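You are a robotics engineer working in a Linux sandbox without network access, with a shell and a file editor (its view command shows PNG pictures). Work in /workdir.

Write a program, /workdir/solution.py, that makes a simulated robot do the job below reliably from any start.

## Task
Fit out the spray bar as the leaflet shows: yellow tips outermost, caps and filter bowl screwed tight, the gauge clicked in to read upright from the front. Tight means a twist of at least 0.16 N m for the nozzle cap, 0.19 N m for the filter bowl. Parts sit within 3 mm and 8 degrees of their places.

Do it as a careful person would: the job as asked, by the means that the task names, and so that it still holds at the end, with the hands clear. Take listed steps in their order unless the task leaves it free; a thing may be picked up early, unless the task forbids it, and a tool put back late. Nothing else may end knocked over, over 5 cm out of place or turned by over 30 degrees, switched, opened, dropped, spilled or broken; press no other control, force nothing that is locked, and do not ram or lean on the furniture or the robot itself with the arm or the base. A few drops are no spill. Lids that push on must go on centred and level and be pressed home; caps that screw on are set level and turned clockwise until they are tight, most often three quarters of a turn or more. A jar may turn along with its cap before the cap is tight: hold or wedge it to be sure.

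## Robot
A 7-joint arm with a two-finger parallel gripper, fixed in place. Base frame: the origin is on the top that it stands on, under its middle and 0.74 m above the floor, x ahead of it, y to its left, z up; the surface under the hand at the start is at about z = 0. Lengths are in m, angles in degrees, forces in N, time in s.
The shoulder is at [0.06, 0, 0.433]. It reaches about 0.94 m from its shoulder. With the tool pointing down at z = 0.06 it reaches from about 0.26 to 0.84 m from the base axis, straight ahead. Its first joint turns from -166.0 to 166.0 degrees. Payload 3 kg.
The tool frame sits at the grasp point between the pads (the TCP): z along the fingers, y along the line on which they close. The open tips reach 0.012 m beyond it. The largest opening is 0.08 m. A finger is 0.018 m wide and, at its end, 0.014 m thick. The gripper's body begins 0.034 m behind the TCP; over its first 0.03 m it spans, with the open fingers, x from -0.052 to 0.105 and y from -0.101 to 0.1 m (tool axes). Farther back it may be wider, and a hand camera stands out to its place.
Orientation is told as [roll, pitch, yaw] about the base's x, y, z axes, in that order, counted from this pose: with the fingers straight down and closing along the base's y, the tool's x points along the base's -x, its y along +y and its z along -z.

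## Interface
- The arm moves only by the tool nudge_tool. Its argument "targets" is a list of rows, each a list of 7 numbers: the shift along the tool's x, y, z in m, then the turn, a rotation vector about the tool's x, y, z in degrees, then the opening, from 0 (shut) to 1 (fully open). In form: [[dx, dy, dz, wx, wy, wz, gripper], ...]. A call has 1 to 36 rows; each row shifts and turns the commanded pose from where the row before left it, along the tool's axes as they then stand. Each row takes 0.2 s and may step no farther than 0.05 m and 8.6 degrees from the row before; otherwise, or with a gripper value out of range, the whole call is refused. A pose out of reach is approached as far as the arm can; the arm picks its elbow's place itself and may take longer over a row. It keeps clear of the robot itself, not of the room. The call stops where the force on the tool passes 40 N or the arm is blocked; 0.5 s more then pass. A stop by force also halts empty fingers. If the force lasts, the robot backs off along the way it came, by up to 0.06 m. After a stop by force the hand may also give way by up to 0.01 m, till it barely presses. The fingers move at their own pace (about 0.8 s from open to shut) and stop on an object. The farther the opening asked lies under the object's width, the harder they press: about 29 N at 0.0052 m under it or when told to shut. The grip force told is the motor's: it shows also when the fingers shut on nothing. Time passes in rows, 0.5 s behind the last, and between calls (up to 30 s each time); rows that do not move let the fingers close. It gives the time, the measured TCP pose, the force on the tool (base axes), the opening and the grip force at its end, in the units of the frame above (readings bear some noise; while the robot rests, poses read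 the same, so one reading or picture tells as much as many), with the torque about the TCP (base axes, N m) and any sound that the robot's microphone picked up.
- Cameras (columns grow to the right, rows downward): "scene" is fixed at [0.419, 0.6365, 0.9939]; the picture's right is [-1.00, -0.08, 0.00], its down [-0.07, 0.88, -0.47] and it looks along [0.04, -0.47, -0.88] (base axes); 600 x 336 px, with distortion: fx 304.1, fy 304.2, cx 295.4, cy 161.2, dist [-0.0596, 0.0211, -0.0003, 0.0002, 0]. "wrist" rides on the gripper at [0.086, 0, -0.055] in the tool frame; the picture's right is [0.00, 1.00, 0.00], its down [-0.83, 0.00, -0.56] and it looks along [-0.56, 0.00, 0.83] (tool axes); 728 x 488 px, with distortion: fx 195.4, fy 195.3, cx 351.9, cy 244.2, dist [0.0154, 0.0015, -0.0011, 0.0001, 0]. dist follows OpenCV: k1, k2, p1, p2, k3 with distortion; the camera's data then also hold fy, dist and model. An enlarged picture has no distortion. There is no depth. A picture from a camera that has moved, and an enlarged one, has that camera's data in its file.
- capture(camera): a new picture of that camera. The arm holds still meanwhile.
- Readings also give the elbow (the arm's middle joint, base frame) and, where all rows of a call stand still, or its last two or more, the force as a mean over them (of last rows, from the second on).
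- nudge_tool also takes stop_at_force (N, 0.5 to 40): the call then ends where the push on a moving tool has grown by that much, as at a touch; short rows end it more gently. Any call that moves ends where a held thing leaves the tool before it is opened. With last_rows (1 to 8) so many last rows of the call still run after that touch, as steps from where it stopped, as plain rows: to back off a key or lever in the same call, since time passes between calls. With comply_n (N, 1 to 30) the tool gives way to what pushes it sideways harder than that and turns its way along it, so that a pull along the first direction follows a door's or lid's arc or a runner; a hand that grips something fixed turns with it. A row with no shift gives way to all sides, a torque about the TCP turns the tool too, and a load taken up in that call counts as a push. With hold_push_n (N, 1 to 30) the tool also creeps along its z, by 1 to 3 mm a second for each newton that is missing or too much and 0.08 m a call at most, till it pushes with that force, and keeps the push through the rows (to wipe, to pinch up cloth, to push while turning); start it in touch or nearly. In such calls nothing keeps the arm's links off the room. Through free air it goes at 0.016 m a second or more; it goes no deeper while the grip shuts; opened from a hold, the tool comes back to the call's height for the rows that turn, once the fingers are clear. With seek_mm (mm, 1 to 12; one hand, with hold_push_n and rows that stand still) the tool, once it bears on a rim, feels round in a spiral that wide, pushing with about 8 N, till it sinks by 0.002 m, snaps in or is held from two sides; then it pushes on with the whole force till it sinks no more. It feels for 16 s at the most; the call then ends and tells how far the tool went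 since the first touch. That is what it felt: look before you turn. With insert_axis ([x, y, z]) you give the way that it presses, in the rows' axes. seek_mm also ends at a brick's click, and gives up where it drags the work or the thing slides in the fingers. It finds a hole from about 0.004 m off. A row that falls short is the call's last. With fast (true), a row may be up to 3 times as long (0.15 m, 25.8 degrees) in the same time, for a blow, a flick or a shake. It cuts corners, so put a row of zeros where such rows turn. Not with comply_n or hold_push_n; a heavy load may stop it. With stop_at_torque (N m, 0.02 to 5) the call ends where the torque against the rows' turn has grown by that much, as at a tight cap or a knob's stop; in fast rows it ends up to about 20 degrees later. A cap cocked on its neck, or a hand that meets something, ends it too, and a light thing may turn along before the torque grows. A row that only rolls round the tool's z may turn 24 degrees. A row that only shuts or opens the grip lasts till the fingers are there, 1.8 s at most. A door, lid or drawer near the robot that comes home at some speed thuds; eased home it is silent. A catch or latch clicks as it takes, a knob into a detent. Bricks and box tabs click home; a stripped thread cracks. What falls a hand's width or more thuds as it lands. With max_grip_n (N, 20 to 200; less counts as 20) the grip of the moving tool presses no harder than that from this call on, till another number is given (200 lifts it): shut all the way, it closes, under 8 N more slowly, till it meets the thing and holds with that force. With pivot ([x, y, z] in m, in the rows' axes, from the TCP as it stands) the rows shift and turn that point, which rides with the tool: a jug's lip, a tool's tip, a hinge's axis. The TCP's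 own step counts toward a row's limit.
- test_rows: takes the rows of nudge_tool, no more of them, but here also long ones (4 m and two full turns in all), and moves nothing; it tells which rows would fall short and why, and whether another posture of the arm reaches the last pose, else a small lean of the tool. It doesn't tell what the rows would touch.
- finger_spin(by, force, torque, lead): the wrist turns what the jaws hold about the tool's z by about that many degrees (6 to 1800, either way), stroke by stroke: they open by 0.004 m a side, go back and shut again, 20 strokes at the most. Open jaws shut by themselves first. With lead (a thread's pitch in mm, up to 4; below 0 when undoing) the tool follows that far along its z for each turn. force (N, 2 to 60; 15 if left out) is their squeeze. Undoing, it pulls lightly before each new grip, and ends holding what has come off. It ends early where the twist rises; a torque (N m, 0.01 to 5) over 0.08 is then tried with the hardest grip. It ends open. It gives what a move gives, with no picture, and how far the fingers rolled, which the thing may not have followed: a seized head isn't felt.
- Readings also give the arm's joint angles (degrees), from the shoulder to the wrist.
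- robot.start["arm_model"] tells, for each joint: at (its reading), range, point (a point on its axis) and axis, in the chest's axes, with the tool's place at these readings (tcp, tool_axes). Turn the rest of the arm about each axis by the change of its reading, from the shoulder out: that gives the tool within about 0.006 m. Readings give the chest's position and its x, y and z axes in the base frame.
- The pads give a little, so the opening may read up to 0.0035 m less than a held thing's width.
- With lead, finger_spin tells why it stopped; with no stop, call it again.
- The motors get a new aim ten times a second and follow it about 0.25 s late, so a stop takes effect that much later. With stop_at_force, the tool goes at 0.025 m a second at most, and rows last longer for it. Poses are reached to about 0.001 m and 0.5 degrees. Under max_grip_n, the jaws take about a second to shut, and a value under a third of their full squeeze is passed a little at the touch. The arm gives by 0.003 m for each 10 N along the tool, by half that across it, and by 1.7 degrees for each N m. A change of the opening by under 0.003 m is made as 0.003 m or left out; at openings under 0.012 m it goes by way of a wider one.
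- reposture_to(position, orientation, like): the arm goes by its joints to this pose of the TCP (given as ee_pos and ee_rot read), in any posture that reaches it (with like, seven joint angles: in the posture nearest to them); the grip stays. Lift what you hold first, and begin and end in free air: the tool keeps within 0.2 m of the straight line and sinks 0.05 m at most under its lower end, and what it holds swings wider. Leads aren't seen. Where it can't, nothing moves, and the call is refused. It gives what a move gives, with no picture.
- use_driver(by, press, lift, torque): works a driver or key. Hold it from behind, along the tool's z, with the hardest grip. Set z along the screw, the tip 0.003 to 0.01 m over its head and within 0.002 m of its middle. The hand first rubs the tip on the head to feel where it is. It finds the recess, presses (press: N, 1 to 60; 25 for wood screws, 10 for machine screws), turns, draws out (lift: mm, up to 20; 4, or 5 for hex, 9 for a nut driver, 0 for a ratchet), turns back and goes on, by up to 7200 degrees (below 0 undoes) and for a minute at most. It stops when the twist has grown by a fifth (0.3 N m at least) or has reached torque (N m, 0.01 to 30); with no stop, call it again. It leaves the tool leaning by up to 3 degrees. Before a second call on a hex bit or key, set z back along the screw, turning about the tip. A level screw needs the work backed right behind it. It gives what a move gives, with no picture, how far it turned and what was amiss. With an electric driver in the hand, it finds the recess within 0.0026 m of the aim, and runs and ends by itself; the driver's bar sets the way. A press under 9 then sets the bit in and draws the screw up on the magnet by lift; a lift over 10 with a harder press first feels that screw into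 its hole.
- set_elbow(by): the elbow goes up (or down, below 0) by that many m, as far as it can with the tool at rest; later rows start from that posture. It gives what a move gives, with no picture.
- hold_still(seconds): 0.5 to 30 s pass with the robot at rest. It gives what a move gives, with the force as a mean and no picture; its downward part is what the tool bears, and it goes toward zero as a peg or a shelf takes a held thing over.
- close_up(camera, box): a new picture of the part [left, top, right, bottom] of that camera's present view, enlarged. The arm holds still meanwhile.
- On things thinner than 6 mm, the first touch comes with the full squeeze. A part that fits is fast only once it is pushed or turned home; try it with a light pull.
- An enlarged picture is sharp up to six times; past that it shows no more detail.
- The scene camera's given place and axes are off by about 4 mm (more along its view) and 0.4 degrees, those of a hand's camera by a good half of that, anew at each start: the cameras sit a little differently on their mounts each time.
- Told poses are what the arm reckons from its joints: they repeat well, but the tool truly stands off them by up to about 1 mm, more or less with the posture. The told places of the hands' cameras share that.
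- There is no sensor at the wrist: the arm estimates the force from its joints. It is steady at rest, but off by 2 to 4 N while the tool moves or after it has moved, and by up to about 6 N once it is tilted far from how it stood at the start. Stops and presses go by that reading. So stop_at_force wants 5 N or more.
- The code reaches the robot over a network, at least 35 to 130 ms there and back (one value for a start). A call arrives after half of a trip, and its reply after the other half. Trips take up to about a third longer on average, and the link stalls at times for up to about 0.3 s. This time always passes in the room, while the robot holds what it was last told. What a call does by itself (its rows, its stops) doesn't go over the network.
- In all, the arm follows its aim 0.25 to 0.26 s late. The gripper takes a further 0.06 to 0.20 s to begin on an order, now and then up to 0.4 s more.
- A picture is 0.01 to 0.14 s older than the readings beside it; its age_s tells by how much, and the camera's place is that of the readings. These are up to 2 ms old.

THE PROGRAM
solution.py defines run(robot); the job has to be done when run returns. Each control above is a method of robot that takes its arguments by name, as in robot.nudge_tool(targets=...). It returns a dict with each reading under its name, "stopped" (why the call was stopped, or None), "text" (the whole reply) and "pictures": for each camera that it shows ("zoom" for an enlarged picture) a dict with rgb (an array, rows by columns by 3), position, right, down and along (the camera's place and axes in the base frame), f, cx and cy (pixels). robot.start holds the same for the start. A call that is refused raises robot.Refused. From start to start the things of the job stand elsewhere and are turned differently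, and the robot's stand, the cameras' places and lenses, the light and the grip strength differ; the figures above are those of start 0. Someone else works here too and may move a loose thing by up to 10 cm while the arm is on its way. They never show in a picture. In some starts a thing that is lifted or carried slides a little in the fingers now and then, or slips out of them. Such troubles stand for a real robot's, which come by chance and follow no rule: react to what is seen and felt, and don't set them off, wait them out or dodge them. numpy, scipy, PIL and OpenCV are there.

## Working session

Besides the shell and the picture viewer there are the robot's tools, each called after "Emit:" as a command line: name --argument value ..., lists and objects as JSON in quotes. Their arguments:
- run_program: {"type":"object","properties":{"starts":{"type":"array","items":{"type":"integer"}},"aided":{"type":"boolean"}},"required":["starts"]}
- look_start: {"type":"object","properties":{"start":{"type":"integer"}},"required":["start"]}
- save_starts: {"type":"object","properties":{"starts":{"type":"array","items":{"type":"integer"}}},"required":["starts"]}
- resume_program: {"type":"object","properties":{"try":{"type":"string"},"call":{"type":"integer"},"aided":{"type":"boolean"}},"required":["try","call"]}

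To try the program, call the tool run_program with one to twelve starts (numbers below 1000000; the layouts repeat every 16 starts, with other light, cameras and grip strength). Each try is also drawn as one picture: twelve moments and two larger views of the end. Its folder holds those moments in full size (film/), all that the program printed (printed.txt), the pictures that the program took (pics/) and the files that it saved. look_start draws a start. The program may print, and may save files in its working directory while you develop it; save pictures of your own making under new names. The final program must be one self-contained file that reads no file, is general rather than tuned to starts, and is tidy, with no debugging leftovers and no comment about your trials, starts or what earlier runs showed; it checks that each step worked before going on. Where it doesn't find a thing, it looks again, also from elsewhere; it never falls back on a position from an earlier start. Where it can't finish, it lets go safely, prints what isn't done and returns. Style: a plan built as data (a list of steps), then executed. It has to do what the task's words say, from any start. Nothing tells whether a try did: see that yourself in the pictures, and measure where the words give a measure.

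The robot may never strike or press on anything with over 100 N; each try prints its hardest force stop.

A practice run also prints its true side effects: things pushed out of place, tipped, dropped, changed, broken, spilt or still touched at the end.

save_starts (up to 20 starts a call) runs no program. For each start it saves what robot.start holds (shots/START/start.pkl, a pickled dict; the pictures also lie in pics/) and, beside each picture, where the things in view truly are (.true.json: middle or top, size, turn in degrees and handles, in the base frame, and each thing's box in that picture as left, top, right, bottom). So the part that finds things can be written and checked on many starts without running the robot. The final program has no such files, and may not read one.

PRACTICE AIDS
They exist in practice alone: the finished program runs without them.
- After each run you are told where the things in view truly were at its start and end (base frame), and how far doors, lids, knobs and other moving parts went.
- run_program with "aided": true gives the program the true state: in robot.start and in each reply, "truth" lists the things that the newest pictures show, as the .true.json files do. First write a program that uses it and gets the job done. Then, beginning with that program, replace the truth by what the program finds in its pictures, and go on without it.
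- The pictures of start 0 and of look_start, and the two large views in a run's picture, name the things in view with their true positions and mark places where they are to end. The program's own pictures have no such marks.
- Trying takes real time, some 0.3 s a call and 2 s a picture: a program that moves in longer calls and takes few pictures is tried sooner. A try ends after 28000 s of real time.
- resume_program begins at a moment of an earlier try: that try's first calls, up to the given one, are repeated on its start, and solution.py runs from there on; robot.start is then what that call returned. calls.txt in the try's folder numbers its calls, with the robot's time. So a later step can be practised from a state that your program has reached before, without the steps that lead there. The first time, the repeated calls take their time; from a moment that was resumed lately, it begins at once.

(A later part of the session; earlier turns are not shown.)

```bash
cd /workdir && cat src/c_bench.py src/d_arm.py
```

```text
# ---------------------------------------------------------------- the parts and the bar

@dataclass(eq=False)
class Kind:
    """A kind of part. Heights are in m from its foot; entry, catch and seat are heights of its foot above the bench."""
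    name: str
    count: int
    shape: Shape            # as seen loose
    colour: str             # the mask that shows it
    mark: float             # the height of what that mask shows
    width: float            # where it is gripped
    grip: float             # the height for the middle of the pads
    lowest: float           # the pads stay above this height
    entry: float            # where it begins to overlap what it goes onto
    catch: float            # below this it has found its way in
    seat: float             # where it belongs
    guide: tuple            # the shape of what it goes onto, and the height of that
    held: Shape = None      # as seen in the hand, if that differs
    fitted: Shape = None    # as seen on the bar, if that differs
    tilts: tuple = (0,)     # how far its axis rises when it lies on its side
    squeeze: float = 0.     # the opening that holds it
    torque: float = 0.      # the twist to screw it on with
    push: float = 7.        # the force to seat it with
    stride: float = 0.      # the opening with which the fingertips press it home
    slack: float = 0.       # how far it may tilt when it is let go on the bench
    play: float = 0.0006    # how far it may seem to shift in the fingers without having slid

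    def __post_init__(self):
        self.held, self.fitted = self.held or self.shape, self.fitted or self.shape
        self.waist = self.shape.z[np.abs(2 * self.shape.r - self.width) < 0.0006][[0, -1]]


STRAINER_HEAD = [(10.5, 24, 1), (10.5, 32, 1), (5.2, 32, 1), (5.2, 41, 1), (3.9, 43, 1), (0, 43, 1)]
TIP_OUTLINE = [(0, 0, 0), (10.5, 0, 1), (10.5, 3.1, 1), (9.7, 4, 1), (7.8, 4, 1), (7.8, 17.6, 1), (4.9, 22, 1), (2.5, 22, 1),
               (0, 22, 0)]
SEAL_OUTLINE = [(0, 0, 0), (9.9, 0, 1), (10.5, 0.6, 1), (10.5, 3.4, 1), (9.9, 4, 1)]
ELEMENT_HEAD = [(13, 42, 0), (13, 54.5, 1), (11.6, 56, 1), (0, 56, 1)]
PORT_BORE, NECK_BORE, COUPLER_BORE = (disc(7.05), 0.0735), (disc(13.6), 0.0590), (disc(5.3), 0.0650)
BARE_STRAINER = Shape('red', [(0, 24, 0), *STRAINER_HEAD])
SEALED_STRAINER = Shape('red', [(0, 24, 0), *STRAINER_HEAD[:2], (10.5, 35.4, 0), (9.9, 36, 0), (5.2, 36, 0), *STRAINER_HEAD[3:]])
COVERED_STRAINER = Shape('red', [(0, 24, 0), *STRAINER_HEAD[:2], (10.5, 40, 0), (0, 40, 0)])
STANDING_ELEMENT = Shape('green', [(0, 20, 0), (13, 20, 0), *ELEMENT_HEAD], 0.08)

STRAINER = Kind('strainer', 4, Shape('red', [(0, 0, 0), (5.5, 0, 1), (6.5, 1.5, 1), (6.5, 6.2, 1), (6.5, 20, 0), (6.5, 24, 1),
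                                             *STRAINER_HEAD]),
                'red', mark=0.031, width=0.021, grip=0.0335, lowest=0.025, entry=0.074, catch=0.060, seat=0.050,
                guide=PORT_BORE, fitted=BARE_STRAINER, tilts=(10,))
SEAL = Kind('seal', 4, Shape('dark', [*SEAL_OUTLINE, (0, 4, 1)], 0.25),
            'black', mark=0.003, width=0.021, grip=0.005, lowest=-0.002, entry=0.093, catch=0.089, seat=0.082,
            guide=(BARE_STRAINER, 0.050), tilts=(), squeeze=0.0195, stride=0.013,
            held=Shape('dark', [(5.7, 0, 0), *SEAL_OUTLINE[1:], (5.7, 4, 1), (5.7, 0, 1)], 0.25),
            fitted=Shape('dark', [*SEAL_OUTLINE, (5.2, 4, 1), (5.2, 9, 0), (3.9, 11, 0), (0, 11, 0)]))
YELLOW_TIP, BLUE_TIP = (
    Kind(f'{colour} tip', 2, Shape(colour, TIP_OUTLINE, flanks=False), colour, mark=0.010, width=0.0156, grip=0.014,
         lowest=0.0054, entry=0.093, catch=0.090, seat=0.086, guide=(SEALED_STRAINER, 0.050), tilts=(-10,), slack=22)
    for colour in ('yellow', 'blue'))
CAP = Kind('cap', 4, Shape('dark', [(0, 0, 0), (16.4, 0, 1), (17.05, 2, 1), (17.05, 24.3, 1), (16.6, 25, 1), (16.6, 27, 1),
                                    (15.8, 28, 1), (0, 28, 1)]),
           'black', mark=0.020, width=0.034, grip=0.017, lowest=0.005, entry=0.108, catch=0.078, seat=0.0655,
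           guide=(COVERED_STRAINER, 0.050), torque=0.28, slack=22, play=0.001)
ELEMENT = Kind('filter element', 1, Shape('green', [(0, 0, 0), (11.6, 0, 1), (13, 1.5, 1), (13, 14, 1), *ELEMENT_HEAD], 0.08),
               'green', mark=0.050, width=0.026, grip=0.046, lowest=0.036, entry=0.060, catch=0.052, seat=0.044,
               guide=NECK_BORE, fitted=STANDING_ELEMENT)
BOWL = Kind('filter bowl', 1, Shape('pale', [(0, 0, 0), (23.4, 0, 1), (23.4, 17.2, 1), (21.3, 17.2, 1), (21.2, 55.6, 1),
                                             (17.2, 60, 1), (13.9, 61, 1), (0, 61, 1)], 0.06),
            'pale', mark=0.025, width=0.0425, grip=0.040, lowest=0.025, entry=0.100, catch=0.064, seat=0.0515,
            guide=(STANDING_ELEMENT, 0.044), tilts=(-3,), torque=0.32, slack=10, play=0.0016)
GAUGE = Kind('gauge', 1, Dial('dark', [(0, 0, 0), (5, 0, 0), (5, 26, 0), (25, 26, 0), (25, 48, 0), (0, 48, 0)]),
             'pale', mark=0.048, width=0.050, grip=0.039, lowest=0.028, entry=0.066, catch=0.056, seat=0.048,
             guide=COUPLER_BORE, tilts=(), push=26., stride=0.034)
KINDS = (STRAINER, SEAL, YELLOW_TIP, BLUE_TIP, CAP, ELEMENT, GAUGE, BOWL)

# The bar's frame: from the filter neck along the bar, and away from its label. Sockets: place, radius, top, bore.
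SOCKETS = {'neck': (0., 0.018, 0.060, NECK_BORE), 'coupler': (0.337, 0.011, 0.066, COUPLER_BORE),
           **{f'port {k + 1}': (0.0745 + 0.065 * k, 0.015, 0.074, PORT_BORE) for k in range(4)}}
PEG_HEIGHT, GAUGE_STAND_HEIGHT = 0.015, 0.007


def patch(xs, ys, height=0.):
    return lattice(xs, ys, [height])


def rim(length, width):
    """Points round a rectangle on the bench."""
    return np.vstack([patch(np.linspace(-0.45, 0.45, 12) * length, [-width / 2, width / 2]),
                      patch([-length / 2, length / 2], np.linspace(-0.4, 0.4, 5) * width)])


# What the fixed things look like from above: points of one height each, their mask, and how much they count.
BAR_LOOK = [(patch(np.linspace(-0.015, 0.32, 14), [-0.01, 0.01], 0.045), 'grey', 1.),
            (rim(0.416, 0.072) + (0.164, 0, 0), 'other', 1.),
            (rim(0.448, 0.104) + (0.164, 0, 0), 'bench', 1.),
            (patch([0.33, 0.337, 0.344], [-0.007, 0, 0.007], 0.06), 'yellow', 0.5)]
TRAY_LOOK = [(rim(0.19, 0.093), 'pale', 1.), (rim(0.218, 0.121), 'bench', 1.)]
LEAFLET_LOOK = [(patch(np.linspace(-0.205, 0.205, 24), [0.005, 0.03]), 'other', 1.),
                (patch(np.linspace(-0.2, 0.2, 24), [-0.005, -0.02]), 'bench', 1.),
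                (patch([-0.23, -0.215, 0.215, 0.23], [0.005, 0.015]), 'bench', 0.3)]


class Overview:
    """The masks of several views, laid out on level planes."""
    CELL, CORNER, CELLS = 0.004, np.array([-0.6, -1.1]), np.array([450, 550])

    def __init__(self, views, tint):
        self.views, self.masks, self.planes = views, [sort_pixels(view, tint) for view in views], {}
        self.places = lattice(*map(np.arange, self.CELLS)) * self.CELL + self.CORNER

    def plane(self, colour, height):
        """Bench is what any view shows as bench; another colour has to show in all views."""
        if (colour, height) not in self.planes:
            points = np.c_[self.places, np.full(len(self.places), height)]
            seen, shown = np.zeros((2, len(points)))
            for view, masks in zip(self.views, self.masks):
                pixels = view.project(points)
                free = ~view.cover([box.grown(0.002) for box in view.blockers + ROBOT_BODY[:2]])
                visible = ndimage.map_coordinates(free, pixels.T[::-1], order=0) & (view.camera.inner(points)[:, 2] > 0.05)
                seen += visible
                shown += visible * sample(np.float32(masks[colour]), pixels)
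            plane = np.minimum(shown, 1) if colour == 'bench' else shown / np.maximum(seen, 1)
            self.planes[colour, height] = np.float32(plane).reshape(self.CELLS)
        return self.planes[colour, height]

    def scores(self, look, places, heading):
        total = 0.
        for points, colour, weight in look:
            cells = (places[:, None] + (points @ turn(UP * heading).T)[:, :2] - self.CORNER) / self.CELL
            total += weight * cv2.remap(self.plane(colour, points[0, 2]), np.float32(cells[..., ::-1]), None,
                                        cv2.INTER_LINEAR).mean(1)
        return total / sum(weight for _, _, weight in look)

    def match(self, look, places, headings):
        """The frame on the bench where a look fits best, and how well."""
        for _ in range(2):
            scores = np.array([self.scores(look, places, heading) for heading in headings])
            row, column = np.unravel_index(scores.argmax(), scores.shape)
            place, heading = places[column], headings[row]
            places, headings = place + lattice(*[np.arange(-12, 13, 2) * MM] * 2), heading + np.arange(-3, 3.1, 0.5)
        return Frame.on_bench(*place, heading), scores.max()

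    def where(self, colour, height, stride=2):
        """The places that show a colour."""
        shown = self.plane(colour, height)[::stride, ::stride] > 0.6
        return self.places.reshape(*self.CELLS, 2)[::stride, ::stride][shown]

    def bench_top(self):
        """The bench's top as a flat box."""
        green = cv2.morphologyEx(np.uint8(self.plane('bench', 0.) > 0.6), cv2.MORPH_OPEN, np.ones((5, 5)))
        labels, _ = ndimage.label(cv2.dilate(green, np.ones((7, 7))))
        largest = (labels == np.bincount(labels[labels > 0]).argmax()) & (green > 0)
        middle, size, heading = cv2.minAreaRect(np.float32(self.places[largest.ravel()]))
        return Box(Frame.on_bench(*middle, heading), np.r_[size, 0] / -2 - UP * 0.1, np.r_[size, 0] / 2)


# ---------------------------------------------------------------- what stands where

@dataclass(eq=False)
class Thing:
    kind: Kind
    pose: Pose
    socket: str = None

    @property
    def solid(self):
        return Cylinder(self.pose, self.kind.shape.radius, self.kind.shape.height)

    @property
    def shape(self):
        return self.kind.fitted if self.socket else self.kind.shape

    def settle(self):
        """Raises a pose that was measured as sunk into the bench."""
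        self.pose = Pose(self.pose.foot - UP * min(self.kind.shape.lowest_point(self.pose), 0), self.pose.axis)


class Bench:
    """The fixed things, the loose parts and the parts on the bar."""

    def __init__(self, views):
        self.tint = bench_tint(views)
        overview = Overview(views, self.tint)
        self.top = overview.bench_top()
        places = overview.where('grey', 0.045)
        places = places[self.holds(places)]
        if not len(places):
            raise Trouble('the spray bar was not found')
        self.bar, bar_score = overview.match(BAR_LOOK, places, np.arange(0, 360, 3))
        heading = bearing(self.bar.axes[:, 0])
        around = self.bar.outer(patch(np.arange(-0.45, 0.65, 0.008), np.arange(-0.3, 0.3, 0.008)))[:, :2]
        tray, tray_score = overview.match(TRAY_LOOK, around, heading + np.arange(-90, 90, 6))
        behind = self.bar.outer(patch(np.arange(-0.3, 0.6, 0.008), np.arange(0.06, 0.33, 0.008)))[:, :2]
        leaflet, leaflet_score = overview.match(LEAFLET_LOOK, behind, heading + np.arange(-30, 31, 3))
        if min(bar_score, tray_score, leaflet_score) < 0.7:
            raise Trouble('the spray bar, the tray or the leaflet was not found')
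        self.tray = Box(tray, (-0.102, -0.053, 0), (0.102, 0.053, 0.005))
        self.leaflet = [Box(leaflet @ Frame(np.zeros(3), turn([-30, 0, 0])), (-0.215, -0.003, 0), (0.215, 0.008, 0.31)),
                        Box(leaflet, (-0.215, 0, 0), (0.215, 0.196, 0.003))]
        self.loose, self.fitted, self.stands = [], [], []

    def holds(self, places, margin=0.):
        """Which places lie on the bench's top."""
        return (np.abs(self.top.frame.inner(np.c_[places, 0 * places[:, 0]]))[:, :2] < self.top.high[:2] - margin).all(1)

    def socket(self, name, height=0.):
        return Pose(self.bar.outer([SOCKETS[name][0], 0, height]), UP)

    def bar_solids(self):
        return [Box(self.bar, (-0.051, -0.043, 0), (0.379, 0.043, 0.005)),
                Box(self.bar, (-0.05, -0.022, 0), (0.357, 0.021, 0.046))] + \
               [Cylinder(self.socket(name), radius, top) for name, (_, radius, top, _) in SOCKETS.items()]

    def walls(self):
        """Walls are taken to stand at every edge of the bench but the robot's."""
        robot = self.top.frame.inner(np.zeros(3))
        sides = sorted(np.vstack([np.eye(3)[:2], -np.eye(3)[:2]]), key=lambda side: np.abs(side) @ self.top.high - side @ robot)
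        return [Box(self.top.frame.shifted(self.top.frame.axes @ side * (np.abs(side) @ self.top.high + 2)), [-2] * 3, [2] * 3)
                for side in sides[1:]]

    def obstacles(self, but=None):
        """Everything that stands on or round the bench, but what shares the axis of a given pose."""
        solids = [*self.bar_solids(), *self.stands, *(thing.solid for thing in self.loose + self.fitted)]
        if but is not None:
            solids = [solid for solid in solids
                      if isinstance(solid, Box) or np.linalg.norm((solid.pose.foot - but.foot)[:2]) > 0.005]
        if but is None or not self.in_tray(but.foot):
            solids.append(Box(self.tray.frame, (-0.08, -0.04, 0), (0.08, 0.04, 0.018)))
        return [*solids, *self.leaflet, self.tray, *self.walls(), *ROBOT_BODY]

    def in_tray(self, point):
        return self.tray.distance(point * (1, 1, 0)) < 0.003

    def screens(self, eye, point, radius, but=None):
        """What may stand in the way of a look at a ball round a point."""
        return [solid for solid in self.obstacles(but or Pose(point, UP)) if solid.hides(eye, point[None], radius)]

    def align_bar(self, sightings):
        """Lays the bar's frame through the sockets that were seen, given as (name, place)."""
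        along = np.array([SOCKETS[name][0] for name, _ in sightings])
        if len(along) < 3 or np.ptp(along) < 0.12:
            raise Trouble('the sockets of the spray bar were not found')
        places = np.array([place[:2] for _, place in sightings])
        heading = bearing((along - along.mean()) @ places)
        self.bar = Frame.on_bench(*np.median(places - along[:, None] * level(heading)[:2], 0), heading)

    def floor(self, kind, point):
        """The height of what a part rests on at a point."""
        if self.in_tray(point):
            return PEG_HEIGHT if kind is SEAL else 0.003
        if kind is GAUGE and (not self.stands or self.stands[0].distance(point * (1, 1, 0)) < 0.001):
            return GAUGE_STAND_HEIGHT
        return 0.004 if self.bar_solids()[0].distance(point * (1, 1, 0)) < 0.001 else 0.

    def resting_poses(self, kind, point):
        """The ways a part may rest with its mark over a point: first upright, then upside down and on its side."""
        floor = self.floor(kind, point)
        axes = [UP] + [-UP] * bool(kind.tilts)
        axes += [level(heading) * np.cos(np.radians(tilt)) + UP * np.sin(np.radians(tilt))
                 for tilt in kind.tilts for heading in range(0, 360, 15)]
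        poses = [Pose(point - axis * kind.mark, axis) for axis in axes]
        return [Pose(pose.foot + UP * (floor - kind.shape.lowest_point(pose)), pose.axis) for pose in poses]

    def identify(self, kind, view, pixel, span):
        """The best pose of a part whose mark lies at a pixel, and its quality."""
        shape, found = kind.shape, []
        for pose in self.resting_poses(kind, view.point_at(pixel, kind.mark + PEG_HEIGHT * (kind is SEAL))):
            mark = pose.at(kind.mark)
            pose, score = shape.search(Pose(pose.foot + view.point_at(pixel, mark[2]) - mark, pose.axis), view, span)
            found.append((score, pose))
            if len(found) == 1:
                best = shape.fit(pose, view, (0.004, 0.004, 0.002))
                if best[1] > 0.85:
                    return best
        for _, pose in sorted(found[1:], key=lambda entry: -entry[0])[:3]:
            pose, quality = shape.fit(pose, view, (0.004, 0.004, 0.001), (3, 3, 10) if pose.is_lying else (0, 0, 0))
            if quality > best[1] + 0.08:
                best = pose, quality - 0.08
        return best

    def missing(self, kind):
        return kind.count - sum(thing.kind is kind for thing in self.loose + self.fitted)

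    def notice(self, view, zoom, but=None):
        """Brings the list of loose parts up to date with a whole picture; zoom gives enlarged views of it."""
        masks = sort_pixels(view, self.tint)
        screens = view.cover([box.grown(0.003) for box in (*view.blockers, *ROBOT_BODY[:2], *self.leaflet)])
        bar = self.bar_solids()
        for kind in KINDS:
            neutral = kind.colour in ('black', 'pale')
            hidden = screens | view.cover(bar[:1] * neutral + [bar[1].grown(0.002)] + bar[2:], -0.005 if neutral else kind.mark)
            hidden |= view.cover([self.tray.grown(0.008)] * (kind.colour == 'pale'))
            mask = ndimage.binary_fill_holes(masks[kind.colour]) & ~hidden
            doubtful = [thing for thing in self.loose
                        if thing.kind is kind and thing is not but and self.looks_amiss(thing, view, hidden)]
            self.loose = [thing for thing in self.loose if thing not in doubtful]
            self.find_new(kind, view, zoom, mask)
            for thing in doubtful:
                spot = view.cover([thing.solid])
                if self.missing(kind) and self.is_vacant(thing.pose.at(kind.mark)) and (spot & mask).sum() > 0.1 * spot.sum():
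                    self.loose.append(thing)

    def looks_amiss(self, thing, view, hidden):
        """Whether a part's place is in plain view, but the part doesn't show there."""
        shape, spot = thing.shape, view.cover([thing.solid])
        others = view.cover([other.solid for other in self.loose + self.fitted if other is not thing])
        if not view.shows(thing.solid.skin(1)).all() or (spot & (hidden | others)).sum() > 0.2 * spot.sum() \
                or np.linalg.norm(thing.pose.foot - view.camera.origin) > 0.4:
            return False
        return shape.likeness(shape.search(thing.pose, view, 0.006)[0], view) < 0.55

    def is_vacant(self, point):
        return all(np.linalg.norm(point - thing.pose.at(thing.kind.mark)) > 0.014 for thing in self.loose)

    def find_new(self, kind, view, zoom, mask):
        """Looks closely at the blobs of a mask that no known part accounts for."""
        size = min(kind.shape.radius, 0.015)
        for _ in range(12):
            if not self.missing(kind):
                return
            known = [Cylinder(Pose(thing.pose.at(-0.004), thing.pose.axis), thing.kind.shape.radius + 0.004, thing.kind.shape.height + 0.008)
                     for thing in self.loose + self.fitted if thing.kind.colour == kind.colour or kind.colour in ('black', 'pale')]
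            mask = mask & ~view.cover(known + self.stands)
            depth = ndimage.gaussian_filter(ndimage.distance_transform_edt(mask), 1)
            peaks = np.argwhere((depth == ndimage.maximum_filter(depth, 7)) & (depth > 0.9))[:, ::-1]
            points = np.array([view.point_at(peak, kind.mark) for peak in peaks]).reshape(-1, 3)
            sizes = (depth[peaks[:, 1], peaks[:, 0]] + 0.7) / np.array([view.pixels_per_metre(point) for point in points])
            likely = np.flatnonzero(self.holds(points[:, :2], 0.008) & (sizes > 0.45 * size) & (sizes < 2.2 * kind.shape.radius))
            if not len(likely):
                return
            index = likely[sizes[likely].argmax()]
            close = zoom(points[index], 0.06 + 1.5 * kind.shape.height)
            close.blockers += self.screens(close.camera.origin, points[index], kind.shape.height)
            pose, quality = self.identify(kind, close, close.project(points[index]), 0.014)
            if quality > 0.55 and self.is_vacant(pose.at(kind.mark)):
                self.loose.append(Thing(kind, pose))
                if kind is GAUGE and not self.stands:
                    self.stands.append(Cylinder(Pose(pose.foot * (1, 1, 0), UP), 0.034, 0.005))
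                    self.stands.append(Cylinder(Pose(pose.foot * (1, 1, 0), UP), 0.011, 0.028))
            spot = view.cover([Cylinder(Pose(points[index] - UP * size, UP), 1.3 * size, 2 * size)])
            mask = mask & ~spot

# ---------------------------------------------------------------- the arm

class Kinematics:
    """The arm's model, for many postures at once."""

    def __init__(self, start):
        model = start['arm_model']
        chest = Frame(np.array(start['chest position']), np.array(start['chest axes']).T)
        self.rest = np.array(model['at'])
        self.low, self.high = np.array(model['range']).T
        self.points, self.hinges = chest.outer(model['point']), unit(np.array(model['axis']) @ chest.axes.T)
        self.tool = chest @ Frame(np.array(model['tcp']), Rotation.from_matrix(np.array(model['tool_axes']).T).as_matrix())
        self.shoulder = self.points[1]

    def forward(self, postures):
        """TCP, tool axes, and a point and the axis of each joint."""
        rotation, shift = np.tile(np.eye(3), (len(postures), 1, 1)), np.zeros((len(postures), 3))
        points, hinges = [], []
        for point, hinge, angle in zip(self.points, self.hinges, (postures - self.rest).T):
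            points.append(rotation @ point + shift)
            hinges.append(rotation @ hinge)
            rotation = rotation @ turn(angle[:, None] * hinge)
            shift = points[-1] - rotation @ point
        return rotation @ self.tool.origin + shift, rotation @ self.tool.axes, np.stack(points, 1), np.stack(hinges, 1)

    def frames(self, postures):
        return list(map(Frame, *self.forward(postures)[:2]))

    def inverse(self, origins, axes, postures, margin=3.):
        """Postures near the given ones that reach the poses, and which of them do."""
        for _ in range(30):
            tcp, now, points, hinges = self.forward(postures)
            twist = Rotation.from_matrix(axes @ now.transpose(0, 2, 1)).as_rotvec()
            error = np.hstack([origins - tcp, 0.3 * twist])
            slopes = np.concatenate([np.cross(hinges, tcp[:, None] - points), 0.3 * hinges], 2)
            for _ in range(2):
                normal = slopes.transpose(0, 2, 1) @ slopes + 2e-4 * np.eye(6)
                step = np.degrees(slopes @ np.linalg.solve(normal, error[..., None]))[..., 0]
                stuck = ((postures <= self.low + margin) & (step < 0)) | ((postures >= self.high - margin) & (step > 0))
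                slopes = slopes * ~stuck[..., None]
            step *= np.minimum(1, 20 / (np.abs(step).max(1, keepdims=True) + 1e-9))
            postures = np.clip(postures + step, self.low + margin, self.high - margin)
        return postures, np.linalg.norm(error, axis=1) < 3e-4

    def seeds(self, origins, axes):
        """First guesses for each pose: the plain posture, and the wrist swung to either side."""
        azimuth = bearing(origins - self.shoulder)
        heading = bearing(axes[:, :, 1]) - 90
        guesses = []
        for swing in ((0, 0, 0, 0), (-28, 9, -95, 77), (28, -9, 95, -77), (25, -39, -55, 45), (-25, 39, 55, -45)):
            roll = (azimuth - heading + swing[3] + 225) % 360 - 225
            guesses.append(np.stack([azimuth + swing[0], 30 + 0 * roll, swing[1] + 0 * roll, 135 + 0 * roll,
                                     swing[2] + 0 * roll, 15 + 0 * roll, roll], 1))
        return np.clip(np.stack(guesses, 1), self.low, self.high)

    def link_clearance(self, postures, obstacles):
        """How far the links from the elbow to the flange stay from the obstacles."""
        tcp, axes, points, _ = self.forward(postures)
        elbow, wrist, pointing = points[:, 3], points[:, 4], axes[:, :, 2]
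        balls = [(elbow + (wrist - elbow) * share, radius)
                 for share, radius in ((0, 0.09), (0.25, 0.08), (0.5, 0.08), (0.75, 0.085), (1, 0.075))]
        balls += [(tcp - pointing * back, radius) for back, radius in ((0.13, 0.047), (0.17, 0.05), (0.21, 0.055), (0.25, 0.05))]
        centres = np.stack([centre for centre, _ in balls], 1)
        return (clearance(centres, obstacles) - [radius for _, radius in balls]).min(1)


class Arm:
    """Moves the tool and takes pictures. The rows of a move add up on the commanded pose, which aim follows."""

    def __init__(self, robot):
        self.robot, self.model = robot, Kinematics(robot.start)
        self.heard, self.lost_hold = '', False
        self.read(robot.start)
        self.aim, self.opening = self.tool, min(self.gap, 0.08)
        self.lens = robot.start['pictures']['wrist']
        self.told_mount = self.mount = self.tool.inverse() @ self.told_camera(self.lens)

    def read(self, reply):
        self.reply = reply
        axes = Rotation.from_euler('xyz', reply['ee_rot'], degrees=True).as_matrix() @ TOOL_DOWN
        self.tool = Frame(np.array(reply['ee_pos']), axes)
        self.posture, self.gap = np.array(reply['joint angles']), reply['finger_gap']
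        self.heard += str(reply.get('heard') or '')
        self.lost_hold |= 'left the tool' in str(reply['stopped'])
        return reply['stopped']

    def call(self, control, **arguments):
        """Runs a control that leaves the tool wherever it ends."""
        stopped = self.read(getattr(self.robot, control)(**arguments))
        self.aim = self.tool
        return stopped

    def move(self, goal, step=0.03, opening=None, rest=0, **options):
        """Moves the tool along a straight line. Gives the reason if it was stopped."""
        if opening is not None:
            self.opening = opening
        shift = goal.origin - self.aim.origin
        twist = Rotation.from_matrix(self.aim.axes.T @ goal.axes).as_rotvec(degrees=True)
        count = int(max(1, np.ceil(np.linalg.norm(shift) / step), np.ceil(np.linalg.norm(twist) / 6)))
        grip = float(np.clip(self.opening / 0.08, 0, 1))
        rows = [[*(shift / count @ self.aim.axes @ turn(twist * k / count)).tolist(), *(twist / count).tolist(), grip]
                for k in range(count)] + [[0.] * 6 + [grip]] * rest
        for first in range(0, len(rows), 36):
            stopped = self.read(self.robot.nudge_tool(targets=rows[first:first + 36], **options))
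            if stopped:
                self.aim = self.tool
                return stopped
        strayed = np.linalg.norm(self.tool.origin - goal.origin) > 1.3 * MM
        self.aim = self.tool if strayed else goal
        return None

    def reach(self, goal, step=0.03):
        """A move through free air that has to arrive."""
        for _ in range(3):
            stopped = self.move(goal, step)
            if stopped and 'left the tool' not in stopped:
                raise Trouble(f'the arm was stopped ({stopped})')
            if self.aim is goal:
                return
        if np.linalg.norm(self.tool.origin - goal.origin) > 3 * MM:
            raise Trouble('the arm fell short')

    def set_opening(self, opening, **options):
        self.move(self.aim, opening=opening, **options)

    def swing(self, goal, posture, splits=4):
        """Goes to a pose by the joints; in halves, if the whole is refused."""
        angles = Rotation.from_matrix(goal.axes @ TOOL_DOWN).as_euler('xyz', degrees=True)
        try:
            stopped = self.call('reposture_to', position=goal.origin.tolist(), orientation=angles.tolist(),
                                like=posture.tolist())
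        except self.robot.Refused as refusal:
            if not splits:
                raise Trouble(f'the arm refused a move ({refusal})') from None
            halfway = (self.posture + posture) / 2
            self.swing(self.model.frames(halfway[None])[0], halfway, splits - 1)
            return self.swing(goal, posture, splits - 1)
        if stopped or np.linalg.norm(self.tool.origin - goal.origin) > 5 * MM:
            raise Trouble(f'the arm did not arrive ({stopped})')
        self.aim = goal

    @staticmethod
    def told_camera(picture):
        axes = np.stack([picture['right'], picture['down'], picture['along']], 1)
        return Frame(np.array(picture['position']), Rotation.from_matrix(axes).as_matrix())

    def picture(self, point=None, width=None):
        """The wrist camera's whole picture, or one enlarged to show that width around a point."""
        self.read(self.robot.hold_still(seconds=0.5))
        if point is None:
            return self.robot.capture(camera='wrist')['pictures']['wrist']
        whole = View(self.lens, self.tool @ self.mount)
        zoom = np.clip(whole.size[1] / (width * whole.pixels_per_metre(point)), 1.2, 6)
        half = whole.size / zoom / 2
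        middle = np.clip(whole.project(point), half, whole.size - half)
        box = [int(edge) for edge in (*(middle - half), *(middle + half))]
        return self.robot.close_up(camera='wrist', box=box)['pictures']['zoom']

    def blockers(self, tool):
        return [Box(tool @ box.frame, box.low, box.high) for box in finger_boxes(self.gap) + HAND_BODY[:1]]

    def look(self, point=None, width=None):
        picture = self.picture(point, width)
        tool = self.told_camera(picture) @ self.told_mount.inverse()
        view = View(picture, tool @ self.mount, self.blockers(tool))
        view.tool = tool
        return view

    def calibrate(self, pictures, views):
        """Finds the camera's true place from pictures of the open fingers, and corrects the views taken so far."""
        mount, quality = fit_mount(pictures, self.told_mount)
        if quality < 0.5:
            raise Trouble('the fingers were not seen clearly')
        self.mount = mount
        for view in views:
            view.camera = view.tool @ mount
```

```bash
cd /workdir && cat src/e_plan.py
```

```text
# ---------------------------------------------------------------- planning

HEADINGS, LEANS = np.arange(0, 360, 10), np.arange(-90, 71, 10)
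TRAVEL_LAYER = Box(BASE, (-2, -2, -1), (2, 2, 0.048))


def hand_points(gap, pitch):
    """Points on the hand's body and on its fingers, in the tool frame."""
    return (np.vstack([box.skin(pitch) for box in HAND_BODY]),
            np.vstack([box.skin(pitch / 2) for box in finger_boxes(gap)]))


def room(origins, axes, points, obstacles, floor=0.):
    """For each pose of the tool: how far the points that ride with it stay from the obstacles, if over the floor."""
    nearest, span = np.full(len(origins), 0.05), np.linalg.norm(points, axis=1).max()
    placed = points @ axes.transpose(0, 2, 1) + origins[:, None]
    for obstacle in obstacles:
        near = (obstacle.distance(origins) < span + nearest) & (nearest > floor)
        if near.any():
            nearest[near] = np.minimum(nearest[near], obstacle.distance(placed[near]).min(1))
    return nearest


def pad_reach(direction):
    """How far a pad reaches from its middle along a direction of the tool frame."""
    return np.abs(direction[..., ::2]) @ PAD_HALF[::2]


def grasp_frame(kind, pose, axes):
    """The tool's frame for holding a part with given tool axes, with the pads clear of the bench."""
    middle = pose.at(max(kind.grip, kind.lowest + pad_reach(pose.axis @ axes)))
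    middle[2] = max(middle[2], 0.0012 + pad_reach(axes[2]))
    return Frame(middle - axes @ PAD_MIDDLE, axes)


def bite(thing, origins, axes):
    """For each pose of the tool: how far inside both pads the part's waist comes to lie."""
    kind, pose = thing.kind, thing.pose
    aside = unit(axes[:, :, 1] - (axes[:, :, 1] @ pose.axis)[:, None] * pose.axis) * kind.width / 2
    line = pose.at(np.linspace(*kind.waist, 12)[:, None])
    depths = [PAD_HALF - np.abs((line + (side * aside - origins)[:, None]) @ axes - PAD_MIDDLE) for side in (-1, 1)]
    return np.min(depths, -1).max(-1).min(0)


def opening_for(kind, askew=False):
    return 2 * kind.shape.radius + 0.011 + 0.006 * askew


def between_pads(held):
    """The pose, in the tool frame, into which the closing fingers bring a part."""
    return Pose(held.foot * (1, 0, 1), unit(held.axis * (1, 0, 1)))


def upright_lean(held):
    """The tool's lean at which a held part stands upright."""
    return np.degrees(np.arctan2(-held.axis[0], -held.axis[2]))


def upright_axes(held, heading):
    """Tool axes near a heading with which a held part stands upright."""
    axes = tool_axes(heading, upright_lean(held))
    return turn(np.degrees(np.cross(axes @ held.axis, UP))) @ axes


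def shortest_path(postures, is_free):
    """The indices that lead from the first posture to the second on free straight lines, or None."""
    steps = np.abs(postures[:, None] - postures) * (1, 1.5, 1, 1.5, 0.5, 0.5, 0.2)
    lengths, checked = np.linalg.norm(steps, axis=2) + 15, set()
    for _ in range(400):
        total, before = dijkstra(lengths, indices=1, return_predecessors=True)
        if np.isinf(total[0]):
            break
        path = [0]
        while path[-1] != 1:
            path.append(before[path[-1]])
        for a, b in set(zip(path, path[1:])) - checked:
            line = np.linspace(postures[a], postures[b], int(np.abs(postures[a] - postures[b]).max() / 2) + 3)
            if not (is_free(line[::6]).all() and is_free(line).all()):
                lengths[a, b] = lengths[b, a] = np.inf
                break
            checked.add((a, b))
        else:
            return path
    return None


@dataclass
class Way:
    """How the hand gets to a goal: it hovers in a posture, goes straight to a point over the goal, then down."""
    goal: Frame
    lift: np.ndarray
    hover: np.ndarray
    posture: np.ndarray
    cost: float
    index: int
    askew: bool = False

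    @property
    def heading(self):
        return bearing(self.goal.axes[:, 1]) - 90


class Planner:
    def __init__(self, arm, bench):
        self.arm, self.bench, self.model = arm, bench, arm.model
        self.chance = np.random.default_rng(0)

    def clearances(self, origins, axes, lifts, hovers, gap, obstacles, load=None):
        """The least room that the hand, and its load above the goal, have along each way."""
        body, fingers = hand_points(gap, 0.014)
        least = np.full(len(origins), 0.05)
        for shift, loaded in ((0 * lifts, False), (lifts, False), *((lifts + (hovers - lifts) * k / 4, True) for k in range(1, 5))):
            free = least > 0
            if free.any():
                at, turned = (origins + shift)[free], axes[free]
                riders = np.vstack([fingers, load]) if loaded and load is not None else fingers
                least[free] = np.minimum(least[free], np.minimum(room(at, turned, body, [self.bench.top] + obstacles),
                                                                 room(at, turned, riders, obstacles)))
        return least

    def posture_costs(self, postures):
        margin = np.minimum(postures - self.model.low, self.model.high - postures)
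        stretched = np.maximum(62 - postures[:, 3], 0)
        return (np.maximum(14 - margin, 0) ** 2).sum(1) / 100 + (stretched / 14) ** 2 + np.abs(postures[:, [2, 4]]).sum(1) / 200

    def solve(self, origins, axes, postures, obstacles):
        """Postures near the given ones for poses of the tool, and their costs: infinite where they won't do."""
        postures, reached = self.model.inverse(origins, axes, postures)
        links = self.model.link_clearance(postures, [self.bench.top] + obstacles)
        costs = self.posture_costs(postures) + np.maximum(1 - links / 0.03, 0)
        return postures, np.where(reached & (links > 0.003) & (postures[:, 3] > 28), costs, np.inf)

    def postures(self, origins, axes, obstacles, floor=0.):
        """The postures for those poses of the tool that leave room for the hand: the pose's index, posture and cost."""
        indices = np.flatnonzero(room(origins, axes, hand_points(0, 0.06)[0], [self.bench.top] + obstacles, floor) > floor)
        if not len(indices):
            return indices, np.zeros((0, 7)), np.zeros(0)
        seeds = self.model.seeds(origins[indices], axes[indices])
        indices = np.repeat(indices, seeds.shape[1])
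        postures, costs = self.solve(origins[indices], axes[indices], seeds.reshape(-1, 7), obstacles)
        return tuple(array[np.isfinite(costs)] for array in (indices, postures, costs))

    def ways(self, goals, lift, rise, gap, obstacles, load=None, peek=0.):
        """The free ways to the goals, best first. The hand hovers by rise over a goal and by peek beyond it,
        or back along the fingers, and comes down the last stretch by lift."""
        origins, axes = np.array([goal.origin for goal in goals]), np.array([goal.axes for goal in goals])
        indices, postures, costs = self.postures(origins, axes, obstacles)
        options = []
        for index in np.unique(indices):
            _, across, along = axes[index].T
            if abs(across[2]) < 0.1:
                options.append((index, UP * rise + np.cross(across, UP) * peek))
            if 0.4 < -along[2] < 0.99 and not peek:
                options.append((index, UP * lift + along * (rise - lift) / along[2]))
        if not options:
            return []
        chosen, hovers = map(np.array, zip(*options))
        spare = self.clearances(origins[chosen], axes[chosen], UP * lift + 0 * hovers, hovers, gap, obstacles, load)
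        option, row = np.nonzero((chosen[:, None] == indices) & (spare[:, None] > 0.0015))
        if not len(row):
            return []
        indices, hovers, spare = chosen[option], hovers[option], spare[option]
        postures, hover_costs = self.solve(origins[indices] + hovers, axes[indices], postures[row], obstacles)
        aside = np.abs((bearing(axes[indices, :, 1]) - bearing(origins[indices] - self.model.shoulder) + 90) % 360 - 180)
        costs = np.maximum(costs[row], hover_costs) + 3 * np.maximum(1 - spare / 0.012, 0) ** 2 + aside / 500 + np.hypot(*hovers[:, :2].T)
        found = {}
        for k in np.argsort(costs)[:np.isfinite(costs).sum()]:
            found.setdefault(indices[k], Way(goals[indices[k]], UP * lift, hovers[k], postures[k], costs[k], indices[k]))
        return list(found.values())

    def approaches(self, thing, goals, obstacles, askew=False):
        """The ways to the goals, from where the fingers hover well over a loose part."""
        rise = max(0.084, thing.solid.skin(1)[:, 2].max() + 0.035) - np.median([goal.origin[2] for goal in goals])
        rise = max(rise, 0.072 - min(thing.pose.foot[2], 0.015))
        lift = {GAUGE: 0.024, SEAL: 0.01}.get(thing.kind, 0. if askew else 0.004)
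        return self.ways(goals, lift, rise, opening_for(thing.kind, askew), obstacles)

    def grasps(self, thing):
        """The ways to take hold of a loose part with the pads square to it."""
        kind, pose = thing.kind, thing.pose
        if pose.is_lying:
            turns = lattice(bearing(pose.axis) + np.array([0, 180]), np.arange(-60, 41, 4))
        else:
            turns = lattice(HEADINGS, np.arange(-60, 41, 10))
        goals = [grasp_frame(kind, pose, tool_axes(*angles)) for angles in turns]
        body, _ = hand_points(0, 0.014)
        goals = [goal for goal in goals if thing.solid.distance(goal.outer(body)).min() > 0.003]
        return self.approaches(thing, goals, self.bench.obstacles(pose))

    def pinches(self, thing):
        """The ways to get a part out of a tight corner, with the hand askew to it. Heading, lean, roll and
        the part's place on the pads are varied round those that leave the most room and hold it best."""
        thing.settle()
        kind, pose, ways = thing.kind, thing.pose, []
        obstacles = self.bench.obstacles(pose)
        trials = lattice(np.arange(0, 360, 8), np.arange(-66, 41, 6), np.arange(-32, 33, 8), [0], [0], [0])
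        for spread in (1, 0.8, 0.6, 0.45, 0.3, 0.2, 0.15, 0):
            axes = turn(trials[:, :1] * UP) @ turn(trials[:, 1:2] * (0, -1, 0)) @ TOOL_DOWN @ turn(trials[:, 2:3] * (1, 0, 0))
            origins = pose.at(kind.waist.mean()) - axes @ PAD_MIDDLE + trials[:, 3:]
            skews, bites = np.abs(axes[:, :, 1] @ pose.axis), bite(thing, origins, axes)
            rows = np.flatnonzero((skews < 0.6) & (bites > 0.003))
            indices, _, costs = self.postures(origins[rows], axes[rows], obstacles, -0.02)
            strain = np.full(len(trials), np.inf)
            np.minimum.at(strain, rows[indices], costs)
            rows = np.flatnonzero(np.isfinite(strain))
            if not len(rows):
                return []
            points = np.vstack(hand_points(opening_for(kind, True), 0.005 + 0.012 * spread))
            spare = np.minimum(room(origins[rows], axes[rows], points, [self.bench.top, thing.solid, *obstacles], -0.02), 0.008)
            aside = np.abs(((pose.at(kind.waist.mean()) - origins[rows]) * axes[rows, :, 1]).sum(1))
            flaws = (0.004 * skews[rows] + 0.2 * aside - np.minimum(2 * spare, 0.005 + 0.2 * spare)
                     - 0.8 * np.minimum(bites[rows], 0.007)) / MM + 0.3 * strain[rows]
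            best = np.argsort(flaws)[:40]
            rows, flaws, spare = rows[best], flaws[best], spare[best]
            if spread < 0.5:
                ways += [replace(way, askew=True, cost=way.cost + flaws[way.index]) for way in
                         self.approaches(thing, list(map(Frame, origins[rows], axes[rows])), obstacles, True) if spare[way.index] > 0.001]
            changes = self.chance.normal(0, spread, (25, len(rows), 6)) * (4, 4, 4, 0.003, 0.003, 0.003)
            trials = np.vstack([trials[rows], *(trials[rows] + changes)])
        return ways

    def placings(self, kind, socket, goals, load=None, peek=0.):
        """The ways to bring a part to its socket with the tool at one of the goals."""
        way_in = kind.entry - kind.seat
        return self.ways(goals, way_in + 0.004, way_in + 0.016, opening_for(kind),
                         self.bench.obstacles(self.bench.socket(socket)), load, peek)

    def free_spots(self, kind, near):
        """Places on the bench where a part can stand and be taken from straight above, the handiest first."""
        spots = patch(np.arange(-0.3, 0.8, 0.02), np.arange(-0.7, 0.7, 0.02))
        reach = np.linalg.norm((spots - self.model.shoulder)[:, :2], axis=1)
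        spots = spots[self.bench.holds(spots[:, :2], 0.08) & (reach > 0.31) & (reach < 0.66)]
        obstacles = self.bench.obstacles()
        low = clearance(spots + UP * 0.01, obstacles) - kind.shape.radius
        high = clearance(spots + UP * 0.09, [*self.bench.leaflet, *self.bench.walls(), *ROBOT_BODY])
        costs = np.linalg.norm(spots - near, axis=1) + 8 * np.maximum(0.08 - low, 0) + 4 * np.maximum(0.16 - high, 0)
        chosen = []
        for spot in spots[np.argsort(costs)][np.sort(costs) < 1.2]:
            if len(chosen) < 8 and all(np.linalg.norm(spot - other) > 0.06 for other in chosen):
                chosen.append(spot)
        return chosen

    def route(self, posture, load=None):
        """Postures that lead from the arm's to the given one on free straight lines of the joints."""
        points = np.vstack([*hand_points(self.arm.gap, 0.03), *([] if load is None else [load])])
        obstacles = self.bench.obstacles()

        def spare(postures):
            tcp, axes, _, _ = self.model.forward(postures)
            return tcp, np.minimum(room(tcp, axes, points, obstacles + [TRAVEL_LAYER]),
                                   self.model.link_clearance(postures, obstacles + [self.bench.top]))

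        ends = np.array([self.arm.posture, posture])
        end_points, end_room = spare(ends)

        def is_free(postures):
            tcp, free = spare(postures)
            needed = (end_room - 0.003 + 0.15 * np.linalg.norm(tcp[:, None] - end_points, axis=2)).min(1)
            return free > np.minimum(needed, 0.02)

        for scatter in (0, 25, 70):
            nodes = self.waypoints(ends, scatter)
            nodes = np.vstack([ends, nodes[is_free(nodes)]])
            path = shortest_path(nodes, is_free)
            if path:
                return nodes[path[1:]]
        raise Trouble('the arm has no free route')

    def waypoints(self, ends, scatter):
        """Postures above two given ones and between them, and a number that are scattered round each."""
        tcp, axes, _, _ = self.model.forward(ends)
        raised = [self.model.inverse(tcp + UP * rise, axes, ends) for rise in (0.025, 0.06, 0.12, 0.2)]
        high = self.model.seeds(tcp, axes)[:, 0] * (1, 0, 0, 0, 0, 0, 1) + (0, -12, 0, 132, 0, 56, 0)
        blends = [np.linspace(*(ends + (high - ends) * share), 4) for share in (0.06, 0.12, 0.2, 0.35, 0.6, 1)]
        blends += [ends + (high - ends) * (0, share, 0, share, 0, 0, 0) for share in (0.5, 1)]
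        blends += list(ends + (high - ends) * self.chance.random((scatter, 2, 7)) + self.chance.normal(0, 15, (scatter, 2, 7)))
        nodes = np.vstack([postures[reached] for postures, reached in raised] + blends)
        return np.clip(nodes, self.model.low + 3, self.model.high - 3)
```

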